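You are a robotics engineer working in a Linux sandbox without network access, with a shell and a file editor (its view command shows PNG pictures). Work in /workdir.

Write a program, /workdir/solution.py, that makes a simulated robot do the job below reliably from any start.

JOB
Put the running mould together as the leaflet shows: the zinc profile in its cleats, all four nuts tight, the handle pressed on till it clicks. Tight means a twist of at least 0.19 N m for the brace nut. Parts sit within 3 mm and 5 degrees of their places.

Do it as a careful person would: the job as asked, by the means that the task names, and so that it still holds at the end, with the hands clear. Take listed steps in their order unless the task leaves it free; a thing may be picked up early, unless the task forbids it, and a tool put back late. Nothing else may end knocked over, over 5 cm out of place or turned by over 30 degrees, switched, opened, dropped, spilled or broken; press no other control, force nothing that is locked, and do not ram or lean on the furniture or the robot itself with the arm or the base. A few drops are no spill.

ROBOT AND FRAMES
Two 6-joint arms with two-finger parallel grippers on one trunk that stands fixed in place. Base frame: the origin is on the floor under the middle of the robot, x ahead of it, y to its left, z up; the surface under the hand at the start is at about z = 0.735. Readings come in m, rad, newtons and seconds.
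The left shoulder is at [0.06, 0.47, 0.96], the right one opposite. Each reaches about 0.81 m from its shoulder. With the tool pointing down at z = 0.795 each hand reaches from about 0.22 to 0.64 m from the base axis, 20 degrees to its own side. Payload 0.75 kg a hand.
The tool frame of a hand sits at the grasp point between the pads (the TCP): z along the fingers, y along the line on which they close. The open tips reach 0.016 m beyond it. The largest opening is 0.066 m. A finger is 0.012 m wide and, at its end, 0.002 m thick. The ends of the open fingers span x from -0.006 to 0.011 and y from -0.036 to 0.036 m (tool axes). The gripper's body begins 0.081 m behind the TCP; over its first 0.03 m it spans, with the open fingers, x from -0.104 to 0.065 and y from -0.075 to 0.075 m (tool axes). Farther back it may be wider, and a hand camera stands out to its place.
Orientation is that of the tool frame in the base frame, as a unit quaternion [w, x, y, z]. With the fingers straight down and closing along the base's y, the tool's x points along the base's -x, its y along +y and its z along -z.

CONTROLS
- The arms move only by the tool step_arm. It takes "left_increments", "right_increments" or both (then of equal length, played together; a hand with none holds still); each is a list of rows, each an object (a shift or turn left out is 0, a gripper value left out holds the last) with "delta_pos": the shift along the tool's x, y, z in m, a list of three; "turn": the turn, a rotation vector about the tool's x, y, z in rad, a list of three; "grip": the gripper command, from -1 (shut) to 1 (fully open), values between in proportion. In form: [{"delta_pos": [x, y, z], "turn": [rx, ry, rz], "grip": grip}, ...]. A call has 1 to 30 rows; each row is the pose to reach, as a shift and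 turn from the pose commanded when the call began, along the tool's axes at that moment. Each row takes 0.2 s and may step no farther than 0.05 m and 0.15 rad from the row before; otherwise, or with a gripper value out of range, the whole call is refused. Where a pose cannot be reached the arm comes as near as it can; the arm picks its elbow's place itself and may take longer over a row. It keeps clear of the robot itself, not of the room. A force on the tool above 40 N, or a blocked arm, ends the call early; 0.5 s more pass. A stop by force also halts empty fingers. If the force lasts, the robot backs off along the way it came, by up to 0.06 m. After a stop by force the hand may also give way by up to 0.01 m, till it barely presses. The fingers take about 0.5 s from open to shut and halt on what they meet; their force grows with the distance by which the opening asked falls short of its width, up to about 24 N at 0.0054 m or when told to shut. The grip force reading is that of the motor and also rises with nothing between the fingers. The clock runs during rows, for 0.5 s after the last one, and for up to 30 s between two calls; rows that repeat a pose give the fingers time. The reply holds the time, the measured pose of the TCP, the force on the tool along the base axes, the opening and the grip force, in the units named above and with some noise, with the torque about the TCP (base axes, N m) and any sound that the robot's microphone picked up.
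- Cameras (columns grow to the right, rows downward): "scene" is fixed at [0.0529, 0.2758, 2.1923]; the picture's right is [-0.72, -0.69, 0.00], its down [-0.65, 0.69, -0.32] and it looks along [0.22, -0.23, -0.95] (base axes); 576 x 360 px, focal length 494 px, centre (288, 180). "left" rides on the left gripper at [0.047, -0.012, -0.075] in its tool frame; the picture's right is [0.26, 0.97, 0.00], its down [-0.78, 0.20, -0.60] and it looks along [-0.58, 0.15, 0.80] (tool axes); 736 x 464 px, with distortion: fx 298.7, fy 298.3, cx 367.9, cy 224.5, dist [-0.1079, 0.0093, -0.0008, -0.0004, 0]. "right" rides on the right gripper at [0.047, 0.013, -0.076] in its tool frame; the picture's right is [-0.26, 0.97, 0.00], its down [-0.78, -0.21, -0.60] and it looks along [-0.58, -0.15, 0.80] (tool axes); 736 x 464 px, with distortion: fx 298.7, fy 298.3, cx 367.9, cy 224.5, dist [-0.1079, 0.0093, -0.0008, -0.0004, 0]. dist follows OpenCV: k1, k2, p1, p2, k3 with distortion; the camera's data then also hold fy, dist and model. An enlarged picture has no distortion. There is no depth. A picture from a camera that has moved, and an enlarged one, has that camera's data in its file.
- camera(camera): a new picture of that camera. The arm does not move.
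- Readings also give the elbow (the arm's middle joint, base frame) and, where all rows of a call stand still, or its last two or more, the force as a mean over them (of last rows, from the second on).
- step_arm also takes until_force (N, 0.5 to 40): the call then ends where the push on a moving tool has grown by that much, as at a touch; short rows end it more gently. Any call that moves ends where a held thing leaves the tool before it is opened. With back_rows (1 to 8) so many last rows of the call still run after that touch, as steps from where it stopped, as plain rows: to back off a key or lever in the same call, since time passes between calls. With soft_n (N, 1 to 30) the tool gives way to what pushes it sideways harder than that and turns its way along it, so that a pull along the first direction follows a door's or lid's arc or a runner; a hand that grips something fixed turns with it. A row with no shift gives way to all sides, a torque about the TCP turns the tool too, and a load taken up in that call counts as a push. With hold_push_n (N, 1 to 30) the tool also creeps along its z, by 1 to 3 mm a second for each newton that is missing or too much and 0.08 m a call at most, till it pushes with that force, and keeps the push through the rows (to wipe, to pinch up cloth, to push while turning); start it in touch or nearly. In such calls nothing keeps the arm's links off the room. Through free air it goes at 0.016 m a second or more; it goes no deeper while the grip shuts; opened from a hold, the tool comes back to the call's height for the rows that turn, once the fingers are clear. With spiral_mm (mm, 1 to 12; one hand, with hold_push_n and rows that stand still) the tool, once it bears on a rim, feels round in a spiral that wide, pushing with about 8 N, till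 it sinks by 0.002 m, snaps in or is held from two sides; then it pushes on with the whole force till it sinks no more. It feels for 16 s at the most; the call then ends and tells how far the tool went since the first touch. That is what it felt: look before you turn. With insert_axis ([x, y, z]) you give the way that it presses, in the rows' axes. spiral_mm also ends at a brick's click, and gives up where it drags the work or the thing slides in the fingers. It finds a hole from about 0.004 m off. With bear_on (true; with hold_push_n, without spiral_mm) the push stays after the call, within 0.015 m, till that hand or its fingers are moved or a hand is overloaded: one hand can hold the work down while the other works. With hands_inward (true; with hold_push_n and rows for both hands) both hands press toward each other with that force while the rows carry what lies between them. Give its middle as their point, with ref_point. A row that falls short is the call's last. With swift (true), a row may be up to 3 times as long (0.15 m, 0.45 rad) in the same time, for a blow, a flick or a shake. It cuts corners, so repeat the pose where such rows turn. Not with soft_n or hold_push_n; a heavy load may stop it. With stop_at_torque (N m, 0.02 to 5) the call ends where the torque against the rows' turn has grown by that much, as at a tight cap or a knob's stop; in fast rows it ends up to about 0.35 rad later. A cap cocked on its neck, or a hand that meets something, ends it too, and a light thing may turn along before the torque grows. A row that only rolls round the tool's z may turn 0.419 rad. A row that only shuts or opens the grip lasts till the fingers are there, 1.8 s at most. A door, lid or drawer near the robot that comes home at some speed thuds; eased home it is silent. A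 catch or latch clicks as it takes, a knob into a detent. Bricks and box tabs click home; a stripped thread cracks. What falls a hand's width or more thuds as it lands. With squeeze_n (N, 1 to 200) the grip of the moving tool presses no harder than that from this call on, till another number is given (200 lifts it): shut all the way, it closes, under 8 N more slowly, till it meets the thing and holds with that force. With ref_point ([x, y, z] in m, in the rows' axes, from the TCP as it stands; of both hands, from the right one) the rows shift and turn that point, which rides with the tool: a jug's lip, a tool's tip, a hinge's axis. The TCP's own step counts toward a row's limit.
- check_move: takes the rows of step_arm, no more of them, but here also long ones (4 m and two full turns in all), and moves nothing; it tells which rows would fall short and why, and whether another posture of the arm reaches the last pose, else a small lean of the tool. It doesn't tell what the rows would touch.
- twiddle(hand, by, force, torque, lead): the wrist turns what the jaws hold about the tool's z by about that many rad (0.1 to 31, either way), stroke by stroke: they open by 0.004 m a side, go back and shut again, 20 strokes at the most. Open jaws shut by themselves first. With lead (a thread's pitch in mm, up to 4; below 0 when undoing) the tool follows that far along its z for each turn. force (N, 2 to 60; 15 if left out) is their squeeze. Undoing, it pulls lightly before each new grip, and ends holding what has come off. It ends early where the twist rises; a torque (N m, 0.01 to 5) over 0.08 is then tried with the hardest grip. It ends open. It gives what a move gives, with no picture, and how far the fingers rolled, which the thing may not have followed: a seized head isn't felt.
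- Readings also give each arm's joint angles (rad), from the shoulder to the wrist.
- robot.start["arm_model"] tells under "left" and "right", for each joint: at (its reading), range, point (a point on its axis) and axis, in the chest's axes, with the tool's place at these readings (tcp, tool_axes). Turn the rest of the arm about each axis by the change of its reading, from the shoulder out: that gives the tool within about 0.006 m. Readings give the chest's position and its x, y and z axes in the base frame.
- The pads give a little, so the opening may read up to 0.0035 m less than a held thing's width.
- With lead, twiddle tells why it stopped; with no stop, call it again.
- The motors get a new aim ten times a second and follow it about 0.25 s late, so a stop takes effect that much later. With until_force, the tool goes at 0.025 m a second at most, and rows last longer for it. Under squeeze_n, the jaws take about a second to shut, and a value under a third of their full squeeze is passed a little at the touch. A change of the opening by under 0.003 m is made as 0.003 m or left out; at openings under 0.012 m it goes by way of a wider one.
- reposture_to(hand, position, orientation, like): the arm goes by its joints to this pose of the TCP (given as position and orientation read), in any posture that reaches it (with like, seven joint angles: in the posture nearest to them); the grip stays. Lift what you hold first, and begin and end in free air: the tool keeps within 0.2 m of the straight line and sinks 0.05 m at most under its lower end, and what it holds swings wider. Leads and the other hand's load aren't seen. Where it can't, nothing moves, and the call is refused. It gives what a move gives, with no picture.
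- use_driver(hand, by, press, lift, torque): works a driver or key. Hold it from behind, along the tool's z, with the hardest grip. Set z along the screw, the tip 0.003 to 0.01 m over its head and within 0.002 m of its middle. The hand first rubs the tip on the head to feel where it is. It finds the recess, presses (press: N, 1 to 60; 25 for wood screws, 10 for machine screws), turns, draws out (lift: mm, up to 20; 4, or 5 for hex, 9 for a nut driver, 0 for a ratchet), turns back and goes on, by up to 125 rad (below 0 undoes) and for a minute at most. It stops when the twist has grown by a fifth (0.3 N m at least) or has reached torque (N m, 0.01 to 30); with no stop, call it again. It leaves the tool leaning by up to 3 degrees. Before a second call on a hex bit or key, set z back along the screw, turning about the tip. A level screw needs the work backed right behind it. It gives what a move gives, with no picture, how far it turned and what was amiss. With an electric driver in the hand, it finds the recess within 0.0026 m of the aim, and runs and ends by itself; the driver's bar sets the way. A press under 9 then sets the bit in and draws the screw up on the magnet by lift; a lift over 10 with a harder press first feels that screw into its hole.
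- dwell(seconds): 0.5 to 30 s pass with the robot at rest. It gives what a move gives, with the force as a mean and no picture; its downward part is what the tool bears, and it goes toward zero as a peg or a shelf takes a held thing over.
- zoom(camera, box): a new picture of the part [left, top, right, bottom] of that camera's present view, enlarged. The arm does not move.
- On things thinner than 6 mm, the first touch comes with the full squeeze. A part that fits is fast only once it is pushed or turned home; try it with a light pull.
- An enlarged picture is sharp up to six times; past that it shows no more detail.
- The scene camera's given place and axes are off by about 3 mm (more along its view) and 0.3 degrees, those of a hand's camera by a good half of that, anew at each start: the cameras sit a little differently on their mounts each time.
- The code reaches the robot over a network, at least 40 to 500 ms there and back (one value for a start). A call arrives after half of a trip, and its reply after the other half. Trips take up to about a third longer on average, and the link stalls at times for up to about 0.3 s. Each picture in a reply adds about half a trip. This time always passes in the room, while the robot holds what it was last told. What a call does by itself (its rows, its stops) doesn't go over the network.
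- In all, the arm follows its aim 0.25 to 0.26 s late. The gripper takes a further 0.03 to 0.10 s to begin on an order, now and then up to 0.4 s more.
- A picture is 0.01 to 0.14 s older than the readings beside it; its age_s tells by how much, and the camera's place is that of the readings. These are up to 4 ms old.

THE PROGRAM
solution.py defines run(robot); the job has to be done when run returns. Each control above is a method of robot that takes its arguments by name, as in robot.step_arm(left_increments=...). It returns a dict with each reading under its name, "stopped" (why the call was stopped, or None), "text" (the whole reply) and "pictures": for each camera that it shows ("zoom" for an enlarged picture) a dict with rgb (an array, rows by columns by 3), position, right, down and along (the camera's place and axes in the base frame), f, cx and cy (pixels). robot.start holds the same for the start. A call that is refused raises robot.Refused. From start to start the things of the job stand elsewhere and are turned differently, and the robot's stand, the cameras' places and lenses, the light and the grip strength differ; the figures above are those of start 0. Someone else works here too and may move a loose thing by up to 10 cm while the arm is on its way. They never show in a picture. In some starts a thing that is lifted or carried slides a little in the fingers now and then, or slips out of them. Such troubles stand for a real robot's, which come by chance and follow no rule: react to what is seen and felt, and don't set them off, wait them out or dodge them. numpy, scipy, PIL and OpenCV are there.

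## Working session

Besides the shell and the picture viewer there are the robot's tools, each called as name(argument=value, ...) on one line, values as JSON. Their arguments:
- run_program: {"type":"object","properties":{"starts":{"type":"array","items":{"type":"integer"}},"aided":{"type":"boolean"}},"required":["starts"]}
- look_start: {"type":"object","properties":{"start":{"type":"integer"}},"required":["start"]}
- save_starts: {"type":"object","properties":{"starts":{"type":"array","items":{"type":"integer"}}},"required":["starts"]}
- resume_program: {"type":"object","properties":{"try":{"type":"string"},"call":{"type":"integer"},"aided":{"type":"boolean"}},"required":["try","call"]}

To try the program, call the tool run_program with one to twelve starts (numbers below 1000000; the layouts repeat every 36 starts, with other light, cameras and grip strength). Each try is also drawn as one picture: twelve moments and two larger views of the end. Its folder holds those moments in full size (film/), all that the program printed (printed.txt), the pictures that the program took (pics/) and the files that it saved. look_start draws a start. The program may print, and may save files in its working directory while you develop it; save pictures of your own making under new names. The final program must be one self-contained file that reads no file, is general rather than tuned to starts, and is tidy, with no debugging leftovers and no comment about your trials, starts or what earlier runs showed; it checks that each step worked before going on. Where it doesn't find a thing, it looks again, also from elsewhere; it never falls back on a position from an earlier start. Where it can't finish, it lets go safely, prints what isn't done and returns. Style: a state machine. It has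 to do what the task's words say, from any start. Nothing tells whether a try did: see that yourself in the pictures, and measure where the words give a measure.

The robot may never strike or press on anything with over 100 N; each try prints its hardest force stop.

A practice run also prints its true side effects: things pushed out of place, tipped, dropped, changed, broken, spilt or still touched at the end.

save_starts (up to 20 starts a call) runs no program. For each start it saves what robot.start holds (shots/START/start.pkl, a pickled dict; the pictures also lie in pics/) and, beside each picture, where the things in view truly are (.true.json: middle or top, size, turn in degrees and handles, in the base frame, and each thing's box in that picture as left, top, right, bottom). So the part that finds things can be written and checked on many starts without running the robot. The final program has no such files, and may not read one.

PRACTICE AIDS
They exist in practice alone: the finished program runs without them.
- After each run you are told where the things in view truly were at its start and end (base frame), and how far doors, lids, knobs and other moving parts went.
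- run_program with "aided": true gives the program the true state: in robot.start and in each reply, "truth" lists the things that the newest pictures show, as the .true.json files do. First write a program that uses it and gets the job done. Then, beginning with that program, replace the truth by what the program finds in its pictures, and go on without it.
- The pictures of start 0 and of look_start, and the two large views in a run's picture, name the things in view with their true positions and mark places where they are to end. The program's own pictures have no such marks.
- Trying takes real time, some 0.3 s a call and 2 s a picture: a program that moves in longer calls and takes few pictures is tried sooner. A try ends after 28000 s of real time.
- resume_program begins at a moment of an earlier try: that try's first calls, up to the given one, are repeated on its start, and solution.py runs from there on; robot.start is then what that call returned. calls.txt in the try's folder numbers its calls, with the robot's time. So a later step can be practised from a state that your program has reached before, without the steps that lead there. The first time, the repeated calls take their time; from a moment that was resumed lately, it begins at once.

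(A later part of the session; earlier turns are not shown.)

```bash
cd /workdir && ls && cat build.sh && wc -l src/*.py && cat exp/push.py && cat exp/job.py
```

```text
build.sh
d1.txt
d2.txt
data.pkl
dev
dry.py
dv.py
ed.py
errfit.py
exp
fing.py
fit0.pkl
geofit.pkl
geofit.py
kfit.py
lg.sh
m.png
mont.py
mv.py
pf.py
pics
recog.pkl
rect.py
rp.py
runs
sh.sh
shapefit.py
shots
sim.py
small.pkl
smoke.py
solution.py
src
src_028
src_030
src_031
src_035
src_045
src_old3
src_old4
start0
t.py
t2.py
t3.py
tab.py
#!/bin/bash
# build.sh [exp files...] : concatenates src/*.py (+ exp/dbg.py + given files) into solution.py
cd /workdir
if [ $# -gt 0 ]; then cat src/*.py exp/dbg.py "$@" > solution.py; else cat src/*.py > solution.py; fi
python -c "import ast;ast.parse(open('solution.py').read())"
   100 src/a_base.py
   143 src/b_shapes.py
   180 src/c_picture.py
   212 src/d_scene.py
   284 src/e_arm.py
   155 src/f_space.py
   427 src/g_eyes.py
   578 src/h_plans.py
   433 src/i_hands.py
   281 src/j_job.py
  2793 total

LOUD = False
MOST_CALLS = 200
def run(robot):
    robot = Tap(robot)
    job = restore(robot, '/workdir/runs/048_start145/cp1283_press.pkl'); robot.n = 1294
    for a in job.rig.arms: a.read(robot.start); a.lose_aim()
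    arm = job.rig.left; h = job.scene.named('handle')
    print('before', arm.force, (carry(arm.tool, TIPS) - carry(h.world, (0, 0, .041))) / MM, arm.q)
    for f in (15, 22, 30):
        r = arm.send([arm.aim] * 15, hold_push_n=f); print(r['text'][:200].replace('\n', ' | '), '...', r['text'][-200:].replace('\n', ' | '))
        job.rig.enlarge(job.rig.right, carry(h.world, (0, 0, .03)), .045)

def wrap_state(name):
    f = getattr(Job, name)
    def g(self):
        robot = self.rig.robot
        if self.__dict__.get('resume'): return self.__dict__.pop('resume')
        print('== %s call %d t %.0f cpu %.0f' % (name, robot.n, robot.t, time.process_time()))
        if name in ('choose', 'fit', 'check', 'tighten', 'press', 'search', 'set_down', 'recover', 'inspect') and 'choose' not in vars(self): checkpoint(self, name)
        try: r = f(self)
        except (ValueError, IndexError):
            print('CRASH (caught)', traceback.format_exc()[-900:]); raise
        except Failed:
            print('   at', robot.n, ' < '.join('%s:%d' % (x.name, x.lineno) for x in traceback.extract_tb(sys.exc_info()[2])[:0:-1])); raise
        p = self.plan
        if name in ('choose', 'pick') and p and r.__name__ in ('pick', 'slide', 'fit', 'set_down'):
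            print('   PLAN %s %s by %s cost %.1f from' % (p.purpose, p.part.name, p.arm.side, p.cost), p.part.place / MM, 'tilt %.0f' % (angle_between(p.part.world[:3, 2], Z) / DEG), 'to', p.goal[:3, 3] / MM,
                  'slants %.0f %.0f' % tuple(angle_between((T @ p.grasp)[:3, 2], -Z) / DEG for T in (p.part.world, p.goal)), 'w %.1f' % (p.arm.width / MM))
        if name == 'choose' and p and r.__name__ == 'stand_up': print('   PLAN raise', p.part.name, p.arm.side, '%.1f' % p.cost, p.goal / MM, 'slant %.0f' % (angle_between((p.part.world @ p.grasp)[:3, 2], -Z) / DEG), carry(inv(p.grasp), p.goal) / MM)
        if name == 'stand_up':
            self.rig.photograph(self.rig.overhead); print('   TRUE', [(t['centre'], t['yaw'], t['tilt']) for t in robot.truth if p.part.name in t['name']])
        if name == 'stand_up': print('   hangs', p.part.centre / MM, 'tilt %.0f' % (angle_between(p.part.world[:3, 2], Z) / DEG), 'w %.1f' % (p.arm.width / MM))
        if name in ('survey', 'search'):
            for part in self.scene.parts: print('   ', part.name, part.known and part.centre / MM, 'tilt %.0f' % (angle_between(part.world[:3, 2], Z) / DEG))
        return r
    g.__name__ = name; setattr(Job, name, g)
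for name in 'survey search choose pick stand_up set_down slide fit check tighten press tick inspect recover give_up'.split(): wrap_state(name)
def wrap(cls, name, after):
    f = getattr(cls, name)
    def g(self, *a, **k):
        r = f(self, *a, **k); after(self, r, sys._getframe(1).f_code.co_name); return r
    setattr(cls, name, g)
wrap(Fitting, 'watch', lambda s, r, by: print('   %-8s' % by, s.arm.rig.robot.n, s.misses().ravel() / MM, 'turn', offset(s.home, s.part.world)[3:] / DEG, 'q3 %.2f' % s.arm.q[2], 'f', s.arm.force))
wrap(Fitting, 'rest', lambda s, r, by: print('   rest', r is not None, s.misses().ravel() / MM, 'turn', offset(s.home, s.part.world)[3:] / DEG))
wrap(Fitting, 'shows_seated', lambda s, r, by: r or print('   NOTSEATED', s.arm.rig.robot.n))
wrap(Tightening, 'observe', lambda s, r, by: print('   nut', s.arm.rig.robot.n, s.fitting.misses().ravel() / MM, 'slipper', s.hands.slipper.place / MM, '%.1f' % (heading(s.hands.slipper.world) / DEG)))
wrap(Tightening, 'snug', lambda s, r, by: print('   snug', s.is_tight(), 'turned %.1f firm %.2f' % (s.fitting.turned, s.firm_for), 'w %.1f' % (s.arm.width / MM), ' '.join('%.0f' % (100 * t) for t in s.twists[-32:])))
wrap(Planner, 'upright', lambda s, r, by: print('   upright', r[0].side, r[2] and 'hold w%.0f slant %.0f cost %.1f' % (r[2].width / MM, angle_between(r[2].grasp[:3, 2], -Z) / DEG, r[2].cost)))
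wrap(Hands, 'close_on', lambda s, r, by: print('   closed', by, s.rig.robot.n, ' '.join('%.1f' % (a.width / MM) for a in s.rig.arms)))
wrap(Arm, 'grip', lambda s, r, by: by in ('close_on', 'stand_up') and print('   grip', s.rig.robot.n, 'w %.1f' % (s.width / MM), 'tips', carry(s.tool, TIPS) / MM, 'f', s.force))
wrap(Eyes, 'has_colour', lambda s, r, by: r or print('   NOCOLOUR', s.rig.robot.n))
wrap(Hands, 'press', lambda s, r, by: print('   pressed, clicks', s.rig.clicks))
wrap(Arm, 'settle', lambda s, r, by: r > 1.5 * MM and print('   [%d] UNSETTLED' % s.rig.robot.n, by, s.side, '%.1f' % (r / MM), 'f', s.force, 'lag', (s.q - s.aim - SAG) * 1000))
wrap(Arm, 'permits', lambda s, r, by: print('   permits', s.side, r))
_send = Arm.send
def send(self, aims, width=None, **o):
    r = _send(self, aims, width, **o)
    if 'hold_push_n' in o:
        h = self.scene.named('handle')
        print('   push', self.rig.robot.n, o['hold_push_n'], 'f', self.force, 'tips', (carry(self.tool, TIPS) - carry(h.world, (0, 0, .041))) / MM, 'tilt', turn_of(self.tool @ inv(DOWN))[:2] / DEG, 'w %.1f' % (self.width / MM), 'lag', (self.q - self.aim) * 1000)
        if LOUD: print(r['text'][:330]); self.rig.enlarge(self.rig.other(self), carry(h.world, (0, 0, .03)), .04)
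    return r
Arm.send = send
LOUD = True
def from_drop(job):
    name = job.__dict__.pop('extra')[2]
    job.steps = [s for s in job.steps if s.part == name]
    def choose():
        part = job.scene.named(name)
        if not part.known: return job.search
        if part.held:
            job.plan = job.planner.put_away(part, job.steps); print('put away', bool(job.plan))
            return job.plan and job.set_down
        if part.world[2, 2] > .9: return print('UPRIGHT', part.centre / MM, 'tilt %.0f' % (angle_between(part.world[:3, 2], Z) / DEG))
        job.plan = p = job.planner.raising(part)
        if not p: return print('NO PLAN')
        print('   PLAN raise tilt %.0f' % (angle_between(part.world[:3, 2], Z) / DEG), p.arm.side, '%.1f' % p.cost, carry(part.world, p.goal) / MM, 'slant %.0f' % (angle_between((p.part.world @ p.grasp)[:3, 2], -Z) / DEG), carry(inv(p.grasp), p.goal) / MM)
        return job.stand_up
    job.choose = choose
    return job.search
MOST_CALLS = 60
RESUME = '048_start145/cp1283_press 048_start171/cp1308_press 048_start144/cp1048_choose 048_start168/cp1134_choose 030_start71/cp192_search 031_start83/cp198_search 032_start128/cp437_search 034_start0/cp152_zinc 034_start7/cp153_zinc 034_start27/cp167_zinc 034_start12/cp152_zinc 034_start0/cp172_stock 034_start4/cp147_stock 034_start14/cp148_stock 034_start2/cp174_stock 034_start21/cp161_stock'
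def run(robot):
    robot = Tap(robot)
    try:
        if RESUME and robot.start['time'] > 1:
            jobs = [(restore(robot, '/workdir/runs/%s.pkl' % r), r) for r in RESUME.split()]
            job, r = min(jobs, key=lambda j: sum(norm(a.reading[:3, 3] - robot.start[a.side + '_position']) for a in j[0].rig.arms)); del jobs
            n, state = os.path.basename(r)[2:].split('_', 1); print('RESUME', r)
            robot.n = int(n); job.resume = getattr(job, state, None) or from_drop(job); job.run()
        else: Job(robot).run()
    except Exception:
        print('CRASH', traceback.format_exc()[-700:] if 'too many' not in traceback.format_exc() else 'cap')
    import resource; print('END call %d t %.0f cpu %.0f mem %d' % (robot.n, robot.t, time.process_time(), resource.getrusage(0).ru_maxrss / 1000))
```

```bash
cd /workdir && cat src/i_hands.py
```

```text
# ---------------------------------------------------------------- picking and placing

SLIP = sigmas((1, 0.1, 1), (0.15, 1.5, 0.15))  # what a part may do between the pads
PITCH = 1 * MM
TIPS = np.array([2.75, 0, 16]) * MM


class Hands:
    """Picks parts up and puts them down, watching them all the way."""

    def __init__(self, rig, scene, space, eyes):
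        self.rig, self.scene, self.space, self.eyes = rig, scene, space, eyes
        self.board, self.slipper = scene.named('board'), scene.named('slipper')

    def hover(self, arm, T, rise, width=None, roll=None):
        q = arm.joints_for(T)
        if arm.margin(q) < -0.1:
            raise Failed('out of the %s hand\'s reach' % arm.side)
        self.space.travel(arm, self.space.raised(arm, q if roll is None else np.r_[q[:5], roll], rise), width)
        arm.sync()

    def above(self, arm, T, height):
        """Takes the tool to a height above pose T, or as high as it reaches."""
        goals = shift(np.outer(np.linspace(height, 0, 10), Z)) @ T
        arm.glide(goals[np.argmax(arm.margin(arm.joints_for(goals, arm.q)) > -0.05)])

    def check_lying(self, arm, part):
        """Gives a picture that shows a part below the hand. It is lost if there is none."""
        part.loosen(FLAT)
        for point in (None, part.centre):
            look = self.eyes.look(arm, point, part.radius + 0.015)
            if self.eyes.sees(look, part, FLAT):
                return look[0]
        part.lose()
        raise Failed('the %s is not where it was' % part.name)

    def check_mould(self, arms):
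        """Looks at the mould with one hand after the other. It is lost if it fails to show where it is in view."""
        verdicts = []
        for arm in filter(None, arms):
            verdicts.append(self.eyes.sees(self.eyes.look(arm), self.slipper, FLAT))
            if verdicts[-1]:
                return
        if False in verdicts:
            self.slipper.lose()
            raise Failed('the slipper is not where it was')

    def check_held(self, arm, look, shaken=1.0):
        """Whether the look shows the held part, wherever it has slipped to."""
        return self.eyes.sees(look, arm.load, max(shaken, 1) * SLIP, PADS[0])

    def close_on(self, plan, root, squeeze=UNLIMITED):
        """Shuts the fingers on a part in the planned grasp. The root is the part itself, or what it stands on."""
        arm, part, grasp = plan.arm, plan.part, plan.grasp
        self.hover(arm, part.world @ grasp, 0.06, min(plan.width + 2 * LEEWAY + 4 * MM, OPEN))
        expected = part.world
        self.check_lying(arm, root)
        self.above(arm, part.world @ grasp, 0.027)
        picture = self.check_lying(arm, root)
        if part.kind == 'nut' and self.eyes.turns_over(part, [picture], 0.4):
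            raise Failed('the nut lies the other way up')
        strayed = offset(expected, part.world)
        if norm(strayed[:3]) > 6 * MM or norm(strayed[3:]) > 10 * DEG:
            raise Failed('the %s has moved' % part.name)
        arm.glide(shift(3 * MM * Z) @ part.world @ grasp)
        arm.settle(part.world @ grasp, PADS[0], 0.8 * MM, 5)
        if plan.purpose == 'raise' and carry(inv(grasp), plan.goal)[2] > TIPS[2]:
            above = (carry(arm.tool, TIPS) - carry(part.world, plan.goal))[2]
            arm.glide(shift(-(above + 3.5 * MM) * Z) @ arm.tool)
        arm.grip(0, squeeze)
        if not max(plan.width - 4.5 * MM, 0.5 * MM) < arm.width < plan.width + 2 * MM:
            root.loosen(4 * FLAT)
            part.fumbled += 1
            if part.round or part.kind == 'brace' or plan.purpose == 'raise':
                part.lose()
            raise Failed('the fingers did not get hold of the %s' % part.name)

    def pick(self, plan):
        arm, part = plan.arm, plan.part
        self.close_on(plan, part)
        self.take(arm, part)
        arm.rise(0.045)
        part.loosen(2 * SLIP, PADS[0])
        self.check_held(arm, self.eyes.look(arm))

    def stand_up(self, plan):
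        """Swings a toppled part upright. The stock is set on its feet; the zinc profile stays in the hand."""
        arm, part, point = plan.arm, plan.part, plan.goal
        self.close_on(plan, part, LIGHT)
        arm.load_width = arm.width
        for T, tool, firm in zip(*swing(part, point, arm.tool)):
            arm.glide(tool)
            part.move_to(arm.hand, arm.tool @ inv(tool) @ T, sigmas(3, 2))
            if firm and arm.squeeze == LIGHT:
                arm.grip(0)
        if part.kind == 'zinc':
            return part.loosen(sigmas(0, (0, 8, 0)), carry(part.local, point))
        self.lower_and_leave(arm, 12 * MM)

    def lower_and_leave(self, arm, depth):
        """Lowers the held part until it bears on something, and lets go. It then has to be found anew."""
        arm.load.lose()
        arm.glide(shift(-depth * Z) @ arm.tool, until_force=10)
        self.let_go(arm)

    @staticmethod
    def take(arm, part):
        """Ties the part to the hand, whose pads have centred and squared it."""
        local = inv(arm.tool) @ part.world
        normal = Z if part.round or on_edge(part) else X if part.kind in ('stock', 'zinc') else Y
        across = local[:3, :3] @ normal
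        squared = unit(across * (X + Z if part.round else Y))
        local = shift(PADS[0]) @ pose(rotation(np.cross(across, squared))) @ shift(-PADS[0]) @ local
        nearest = carry(inv(local), PADS[0]) * (Z if part.round else 1 - normal) + on_edge(part) * part.middle * Z
        part.attach(arm.hand, shift(-carry(local, nearest)[1] * Y) @ local, sigmas((0.5, 0.6, 0.5), 0.4))
        part.loosen(SLIP, PADS[0])
        arm.load_width = arm.width

    @staticmethod
    def let_go(arm, rise=0.06):
        arm.grip(min(arm.width + 13 * MM, OPEN))
        if abs(arm.tool[2, 1]) > 0.5:  # a finger is under the part
            arm.glide(arm.tool @ shift(-0.03 * Z))
        arm.rise(rise)

    def set_down(self, plan):
        arm, part = plan.arm, plan.part

        def tool_for(height):
            return shift(height * Z) @ self.eyes.rested(part, plan.goal) @ inv(part.local)

        self.hover(arm, tool_for(0), 0.06)
        part.loosen(2 * SLIP, PADS[0])
        self.check_held(arm, self.eyes.look(arm))
        self.above(arm, tool_for(0), 0.02)
        arm.glide(tool_for(6 * MM))
        part.loosen(SLIP, PADS[0])
        self.check_held(arm, self.eyes.look(arm))
        arm.settle(tool_for(3 * MM), PADS[0], 1.5 * MM, 3)
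        arm.glide(tool_for(-1.5 * MM))
        part.move_to(self.board, self.eyes.settled(part, part.world), sigmas((2.5, 2.5, 0.2), (0.2, 0.2, 1.5)))
        part.ferried += 1
        self.let_go(arm, 0.045)
        self.check_lying(arm, part)

    def slide(self, plan):
        """Slides the mould along the board by one of its parts."""
        arm, part, slipper = plan.arm, plan.part, self.slipper
        goal = plan.goal[:3, 3]
        self.close_on(plan, slipper)
        hold, attitude_ = inv(arm.tool) @ slipper.world, arm.tool[:3, :3]
        for attempt in range(20):
            rest = (goal - part.place) * (1, 1, 0)
            if norm(rest) < (4 + 0.3 * attempt) * MM:
                return self.let_go(arm)
            leg = unit(rest) * min(norm(rest) + 2 * MM, 0.03)
            arm.glide(pose(attitude_, (part.world @ plan.grasp)[:3, 3] + leg), until_force=20)
            slipper.move_to(self.board, self.eyes.settled(slipper, arm.tool @ hold), 2.5 * FLAT)
            if not self.eyes.sees(self.eyes.look(arm), slipper, FLAT) or not arm.synced:
                break
            hold = inv(arm.tool) @ slipper.world
        raise Failed('the mould does not slide to its place')

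    def press(self, arm, T, forces):
        """Presses with the shut fingertips, with one force after the other till something clicks.

        T is the pose of the tool, as a function, at which they just touch.
        """
        self.above(arm, T(), 0.012)
        self.eyes.look(arm)
        arm.glide(shift(4 * MM * Z) @ T())
        arm.settle(shift(2.5 * MM * Z) @ T(), TIPS, 0.8 * MM, 5)
        clicks = self.rig.clicks
        for force in forces:
            if self.rig.clicks == clicks:
                arm.send([arm.aim] * 15, hold_push_n=force)
        arm.lose_aim()
        arm.rise(0.07)


class Fitting:
    """Brings a held part onto its seat in small steps, while the other hand's camera watches from the side."""

    def __init__(self, hands, plan, step):
        self.hands, self.eyes, self.step = hands, hands.eyes, step
        self.arm, self.part, self.index, self.spotter = plan.arm, plan.part, plan.index, None
        self.base, self.clicks = hands.scene.named(step.bases[0]), hands.rig.clicks
        self.turned = self.doubts = 0

    @property
    def clicked(self):
        return self.hands.rig.clicks > self.clicks

    @property
    def home(self):
        return self.step.seats(self.hands.scene)[self.index]

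    @property
    def mouth(self):
        return carry(self.home, self.step.keys.mean(0)) + self.step.lead * Z

    @property
    def point(self):
        return carry(self.part.local, self.step.keys.mean(0))

    def misses(self):
        """Where the part's keys are, from where they are to end."""
        return carry(self.part.world, self.step.keys) - carry(self.home, self.step.keys)

    def height(self):
        return self.misses()[:, 2].max()

    def tool_for(self, height, aside=(0, 0)):
        return self.home @ shift((*aside, height)) @ inv(self.part.local)

    def shake_mould(self, shaken):
        self.hands.slipper.loosen(shaken * 0.5 * FLAT)
        for part in self.hands.slipper.riders:
            if part.kind != 'nut':
                part.loosen(min(shaken, 1) * sigmas(0.15, 0.2 if part.kind == 'stock' else 0.1))

    def watch(self, shaken=1.0):
        """Looks anew at the part and its seat, both of which may have given way."""
        part, radius = self.part, norm(self.step.keys - self.step.keys.mean(0)).max() + 0.03
        part.loosen(shaken * SLIP, PADS[0])
        self.shake_mould(shaken)
        looks = [self.eyes.look(self.spotter, self.mouth, radius)] if self.spotter else []
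        looks.append(self.eyes.look(self.arm))
        self.hands.check_held(self.arm, looks[-1])
        self.doubts = 0 if any((shares.get(part) or 0) > SURE for _, shares in looks) else self.doubts + 1
        if self.doubts > 2:
            part.askew = part.round
            raise Failed('the %s is not in the fingers as it should be' % part.name)

    def approach(self):
        """Brings the part over its seat, and makes sure that the mould is where it is thought to be."""
        self.hands.hover(self.arm, self.tool_for(self.step.lead), 0.03)
        self.shake_mould(2)
        self.part.loosen(2 * SLIP, PADS[0])
        working = [self.arm.joints_for(self.tool_for(height), self.arm.q) for height in (0, self.step.lead)]
        self.spotter = self.eyes.watch_from_side(self.arm, self.mouth, np.nan_to_num(working))
        self.hands.check_mould([self.spotter, self.arm])
        self.watch()

    def line_up(self):
        lead, bias = self.step.lead, np.array([self.step.bias, 0])
        self.arm.glide(self.tool_for(lead + 8 * MM, bias))
        self.watch(0.3)
        for _ in range(3):
            self.arm.settle(self.tool_for(lead + 3.5 * MM, bias), self.point, 0.5 * MM, 6)
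            self.watch(0.1)
            if norm(self.misses()[:, :2] - self.home[:2, :2] @ bias).max() < 0.8 * MM:
                break

    def enter(self):
        """Steps down until the keys are in. Where they rest on a rim, it feels around, and towards a guiding wall."""
        arm, lead, bias, stuck = self.arm, self.step.lead, np.array([self.step.bias, 0]), 0
        for _ in range(24):
            before = self.height()
            aside = bias if before > lead - 1.2 * MM else -bias * (0.8 + 0.3 * stuck)
            aside = aside + 0.45 * MM * np.sqrt(max(stuck - 1, 0)) * spin(Z, 2.4 * stuck)[:2, 0]
            arm.edge(self.tool_for(self.misses()[:, 2].mean() - 2.2 * MM, aside), self.point, before > lead + 3 * MM)
            self.watch(0.5)
            if self.height() < lead - self.step.bite:
                return True
            stuck += before - self.height() < 0.6 * MM and before < lead + 1.5 * MM and arm.force[2] > TOUCH
            if stuck > 6 or np.ptp(self.misses()[:, 2]) > 5 * MM or arm.force[2] > OVERLOAD:
                break
        return False

    def lower(self):
        for _ in range(8):
            if self.height() < self.step.stop + 1.8 * MM:
                return True
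            self.arm.glide(self.tool_for(max(self.height() - 0.025, self.step.stop - 1.5 * MM)))
            self.watch()
        return False

    def insert(self):
        for _ in range(4):
            self.line_up()
            if self.enter():
                self.lower()
                return
        raise Failed('the %s does not go in' % self.part.name)

    def seat(self, spread):
        """Takes the part to be on its seat; a nut as far above it as it has not been turned down yet."""
        height = max(self.step.stop - PITCH * self.turned / (2 * np.pi), 0.3 * MM) if self.part.kind == 'nut' else 0
        self.part.move_to(self.base, shift(height * Z) @ self.home, spread)

    def release(self):
        self.seat(sigmas(0.5, 0.5))
        self.hands.let_go(self.arm)

    def shows_seated(self, arms):
        """Whether enlarged pictures from all these hands (two at least for a round part) show it on its seat."""
        part, step, pictures = self.part, self.step, []
        for arm in filter(None, arms):
            part.known = False
            self.eyes.look(arm)
            pictures.append(self.eyes.look(arm, carry(self.home, part.middle), part.radius + 0.02)[0].pin(self.base))
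            self.seat(sigmas(0.5, 0.5))
        best = (SURE, None)
        for height in np.unique([0, step.stop, step.lead - step.bite]):
            part.move_to(self.base, shift(height * Z) @ self.home, sigmas((0.7, 0.7, 3), 1))
            shares = [share for picture in pictures if (share := self.hands.scene.fit(picture, part)) is not None]
            if len(shares) > part.round and norm(self.misses()[:, :2]).max() < 3 * MM:
                best = max(best, (min(shares), part.world), key=lambda entry: entry[0])
            if best[0] > 0.8:
                break
        if best[1] is not None:
            part.move_to(self.base, best[1], sigmas(0.3, 0.3))
        return best[1] is not None

    def rest(self):
        """Looks for the part on its seat, if need be from new sides. Gives how high above it the part is, or None."""
        self.shake_mould(2)
        self.hands.check_mould([self.spotter, self.arm])
        sides = (self.eyes.views(self.mouth, 0.22, angles) for angles in (((45, 30), (55, -30)), ((30, 70), (30, -70))))
        if not self.shows_seated([self.spotter, self.arm]) and not any(self.shows_seated(arms) for arms in sides):
            self.part.lose()
            return None
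        if self.part.kind == 'nut':
            self.seat(sigmas(0.2, 0.1))
        return self.height()


class Tightening:
    """Runs a nut down its stud with strokes of the last joint, and feels when it is tight."""

    STROKE, MOST_STROKES = 2.6, 16
    GRIP = np.array([0.7, 0, 9]) * MM
    FREE_RUN, LEAST_RUN, LONGEST_RUN = 35.5, 30, 70  # rad that a nut is turned fast, and that it may take to come down
    DRAG, FIRM, ENOUGH, TIGHT = 0.04, 0.09, 0.215, 0.27  # N m: the joint's own friction, and twists beyond that

    def __init__(self, fitting, arm):
        self.fitting, self.hands, self.eyes = fitting, fitting.hands, fitting.eyes
        self.nut, self.arm, self.spotter, self.steadied = fitting.part, arm, None, False
        self.twists, self.firm_for, self.escapes, self.strokes = [], 0, 0, 0

    def grip_pose(self):
        """The pose of the upright tool on the nut, rolled as it is now."""
        T = self.arm.tool
        T = nudged(T, np.r_[0, 0, 0, np.cross(T[:3, 2], -Z)])
        return shift(carry(self.nut.world, HOLDS['nut'][1][0] * np.array(MM)) - carry(T, self.GRIP)) @ T

    def roll(self, angle, **options):
        """Turns the last joint to an angle, counted the way that tightens."""
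        arm = self.arm
        angles = np.linspace(arm.aim[5], arm.sign * angle, int(abs(arm.sign * angle - arm.aim[5]) / 0.4) + 2)[1:]
        for part in np.array_split(angles, len(angles) // 8 + 1):
            aims = [np.r_[arm.aim[:5], q] for q in [*part, part[-1], part[-1]]]
            if arm.send(aims, **options)['stopped']:
                break

    def turn(self, by, **options):
        """Turns the nut on, to the end of the stroke at most. Gives whether the fingers can go on with it."""
        arm, before = self.arm, self.arm.q[5]
        self.roll(min(arm.sign * arm.aim[5] + by, self.STROKE), **options)
        self.fitting.turned += arm.sign * (arm.q[5] - before)
        escaped = arm.width < span(self.nut) - 5 * MM
        self.escapes += escaped
        return arm.synced and not escaped and arm.sign * arm.aim[5] < self.STROKE - 0.03

    def start(self, T, hold):
        """Brings the hand over the nut. The other hand holds the mould, or else watches it."""
        arm, hands = self.arm, self.hands
        hands.hover(arm, T, 0.035, 0.04, -arm.sign * self.STROKE)
        if hold:
            hands.close_on(hold, hands.slipper)
        rolled = [np.r_[arm.joints_for(T)[:5], angle] for angle in np.linspace(-2.6, 2.6, 7)]
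        self.spotter = hold.arm if hold else self.eyes.watch_from_side(arm, self.nut.centre, rolled)
        self.steadied = bool(hold)

    def observe(self):
        """Looks anew at the nut and at the mould, which may have turned with it."""
        self.fitting.shake_mould(2)
        self.fitting.seat(sigmas((0.25, 0.25, 0.1), 0.05))
        pivot = carry(inv(self.hands.board.world), self.nut.place)
        self.hands.slipper.loosen(sigmas(0, (0, 0, 1 if self.steadied else 3)), pivot)
        if self.spotter:
            self.eyes.look(self.spotter, *([self.nut.centre, 0.05] if self.steadied else []))
        self.hands.check_mould([self.arm, self.spotter])

    def is_tight(self):
        """Whether three readings in a row have shown twist to spare, or just enough where the pads keep slipping."""
        twists = np.array([self.DRAG] * 3 + self.twists)
        twists -= np.median(twists[twists < self.DRAG + 0.07])
        peak = np.median([twists[2:], twists[1:-1], twists[:-2]], 0).max()
        return peak > (self.ENOUGH if self.firm_for > 1.4 or self.escapes > 1 else self.TIGHT)

    def snug(self):
        """Turns on in small steps until the nut is tight or the stroke ends."""
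        going = True
        while going and not self.is_tight():
            if self.firm_for > 2.4 or self.escapes > 3:
                raise Failed('the nut does not get tight')
            firm = bool(self.twists) and self.twists[-1] > self.DRAG + self.FIRM
            going = self.turn(0.08 if firm else 0.2)
            self.firm_for += 0.08 * firm
            self.twists.append(self.arm.moment[2])
            if firm and going and not self.steadied:
                self.observe()

    def stroke(self):
        """One stroke. Gives True once the nut is tight."""
        arm = self.arm
        self.strokes += 1
        if self.strokes > self.MOST_STROKES:
            raise Failed('the nut does not run down')
        self.observe()
        if arm.tool[2, 3] - self.grip_pose()[2, 3] > 6 * MM:
            self.hands.above(arm, self.grip_pose(), 0.015)
            arm.glide(shift(3 * MM * Z) @ self.grip_pose())
        arm.settle(self.grip_pose(), self.GRIP, 0.6 * MM, 6)
        arm.grip(0)
        if abs(arm.width - span(self.nut)) > 4 * MM:
            raise Failed('the fingers did not get hold of the nut')
        free = 0 if self.twists else self.FREE_RUN - self.fitting.turned
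        if free <= 0 or self.turn(free, stop_at_torque=0.17):
            self.snug()
        if self.is_tight():
            return True
        arm.grip(0.04)
        if not arm.synced:
            self.twists.append(self.DRAG)
            arm.rise(0.03)
            arm.sync()
        self.roll(-self.STROKE)
        return False
```

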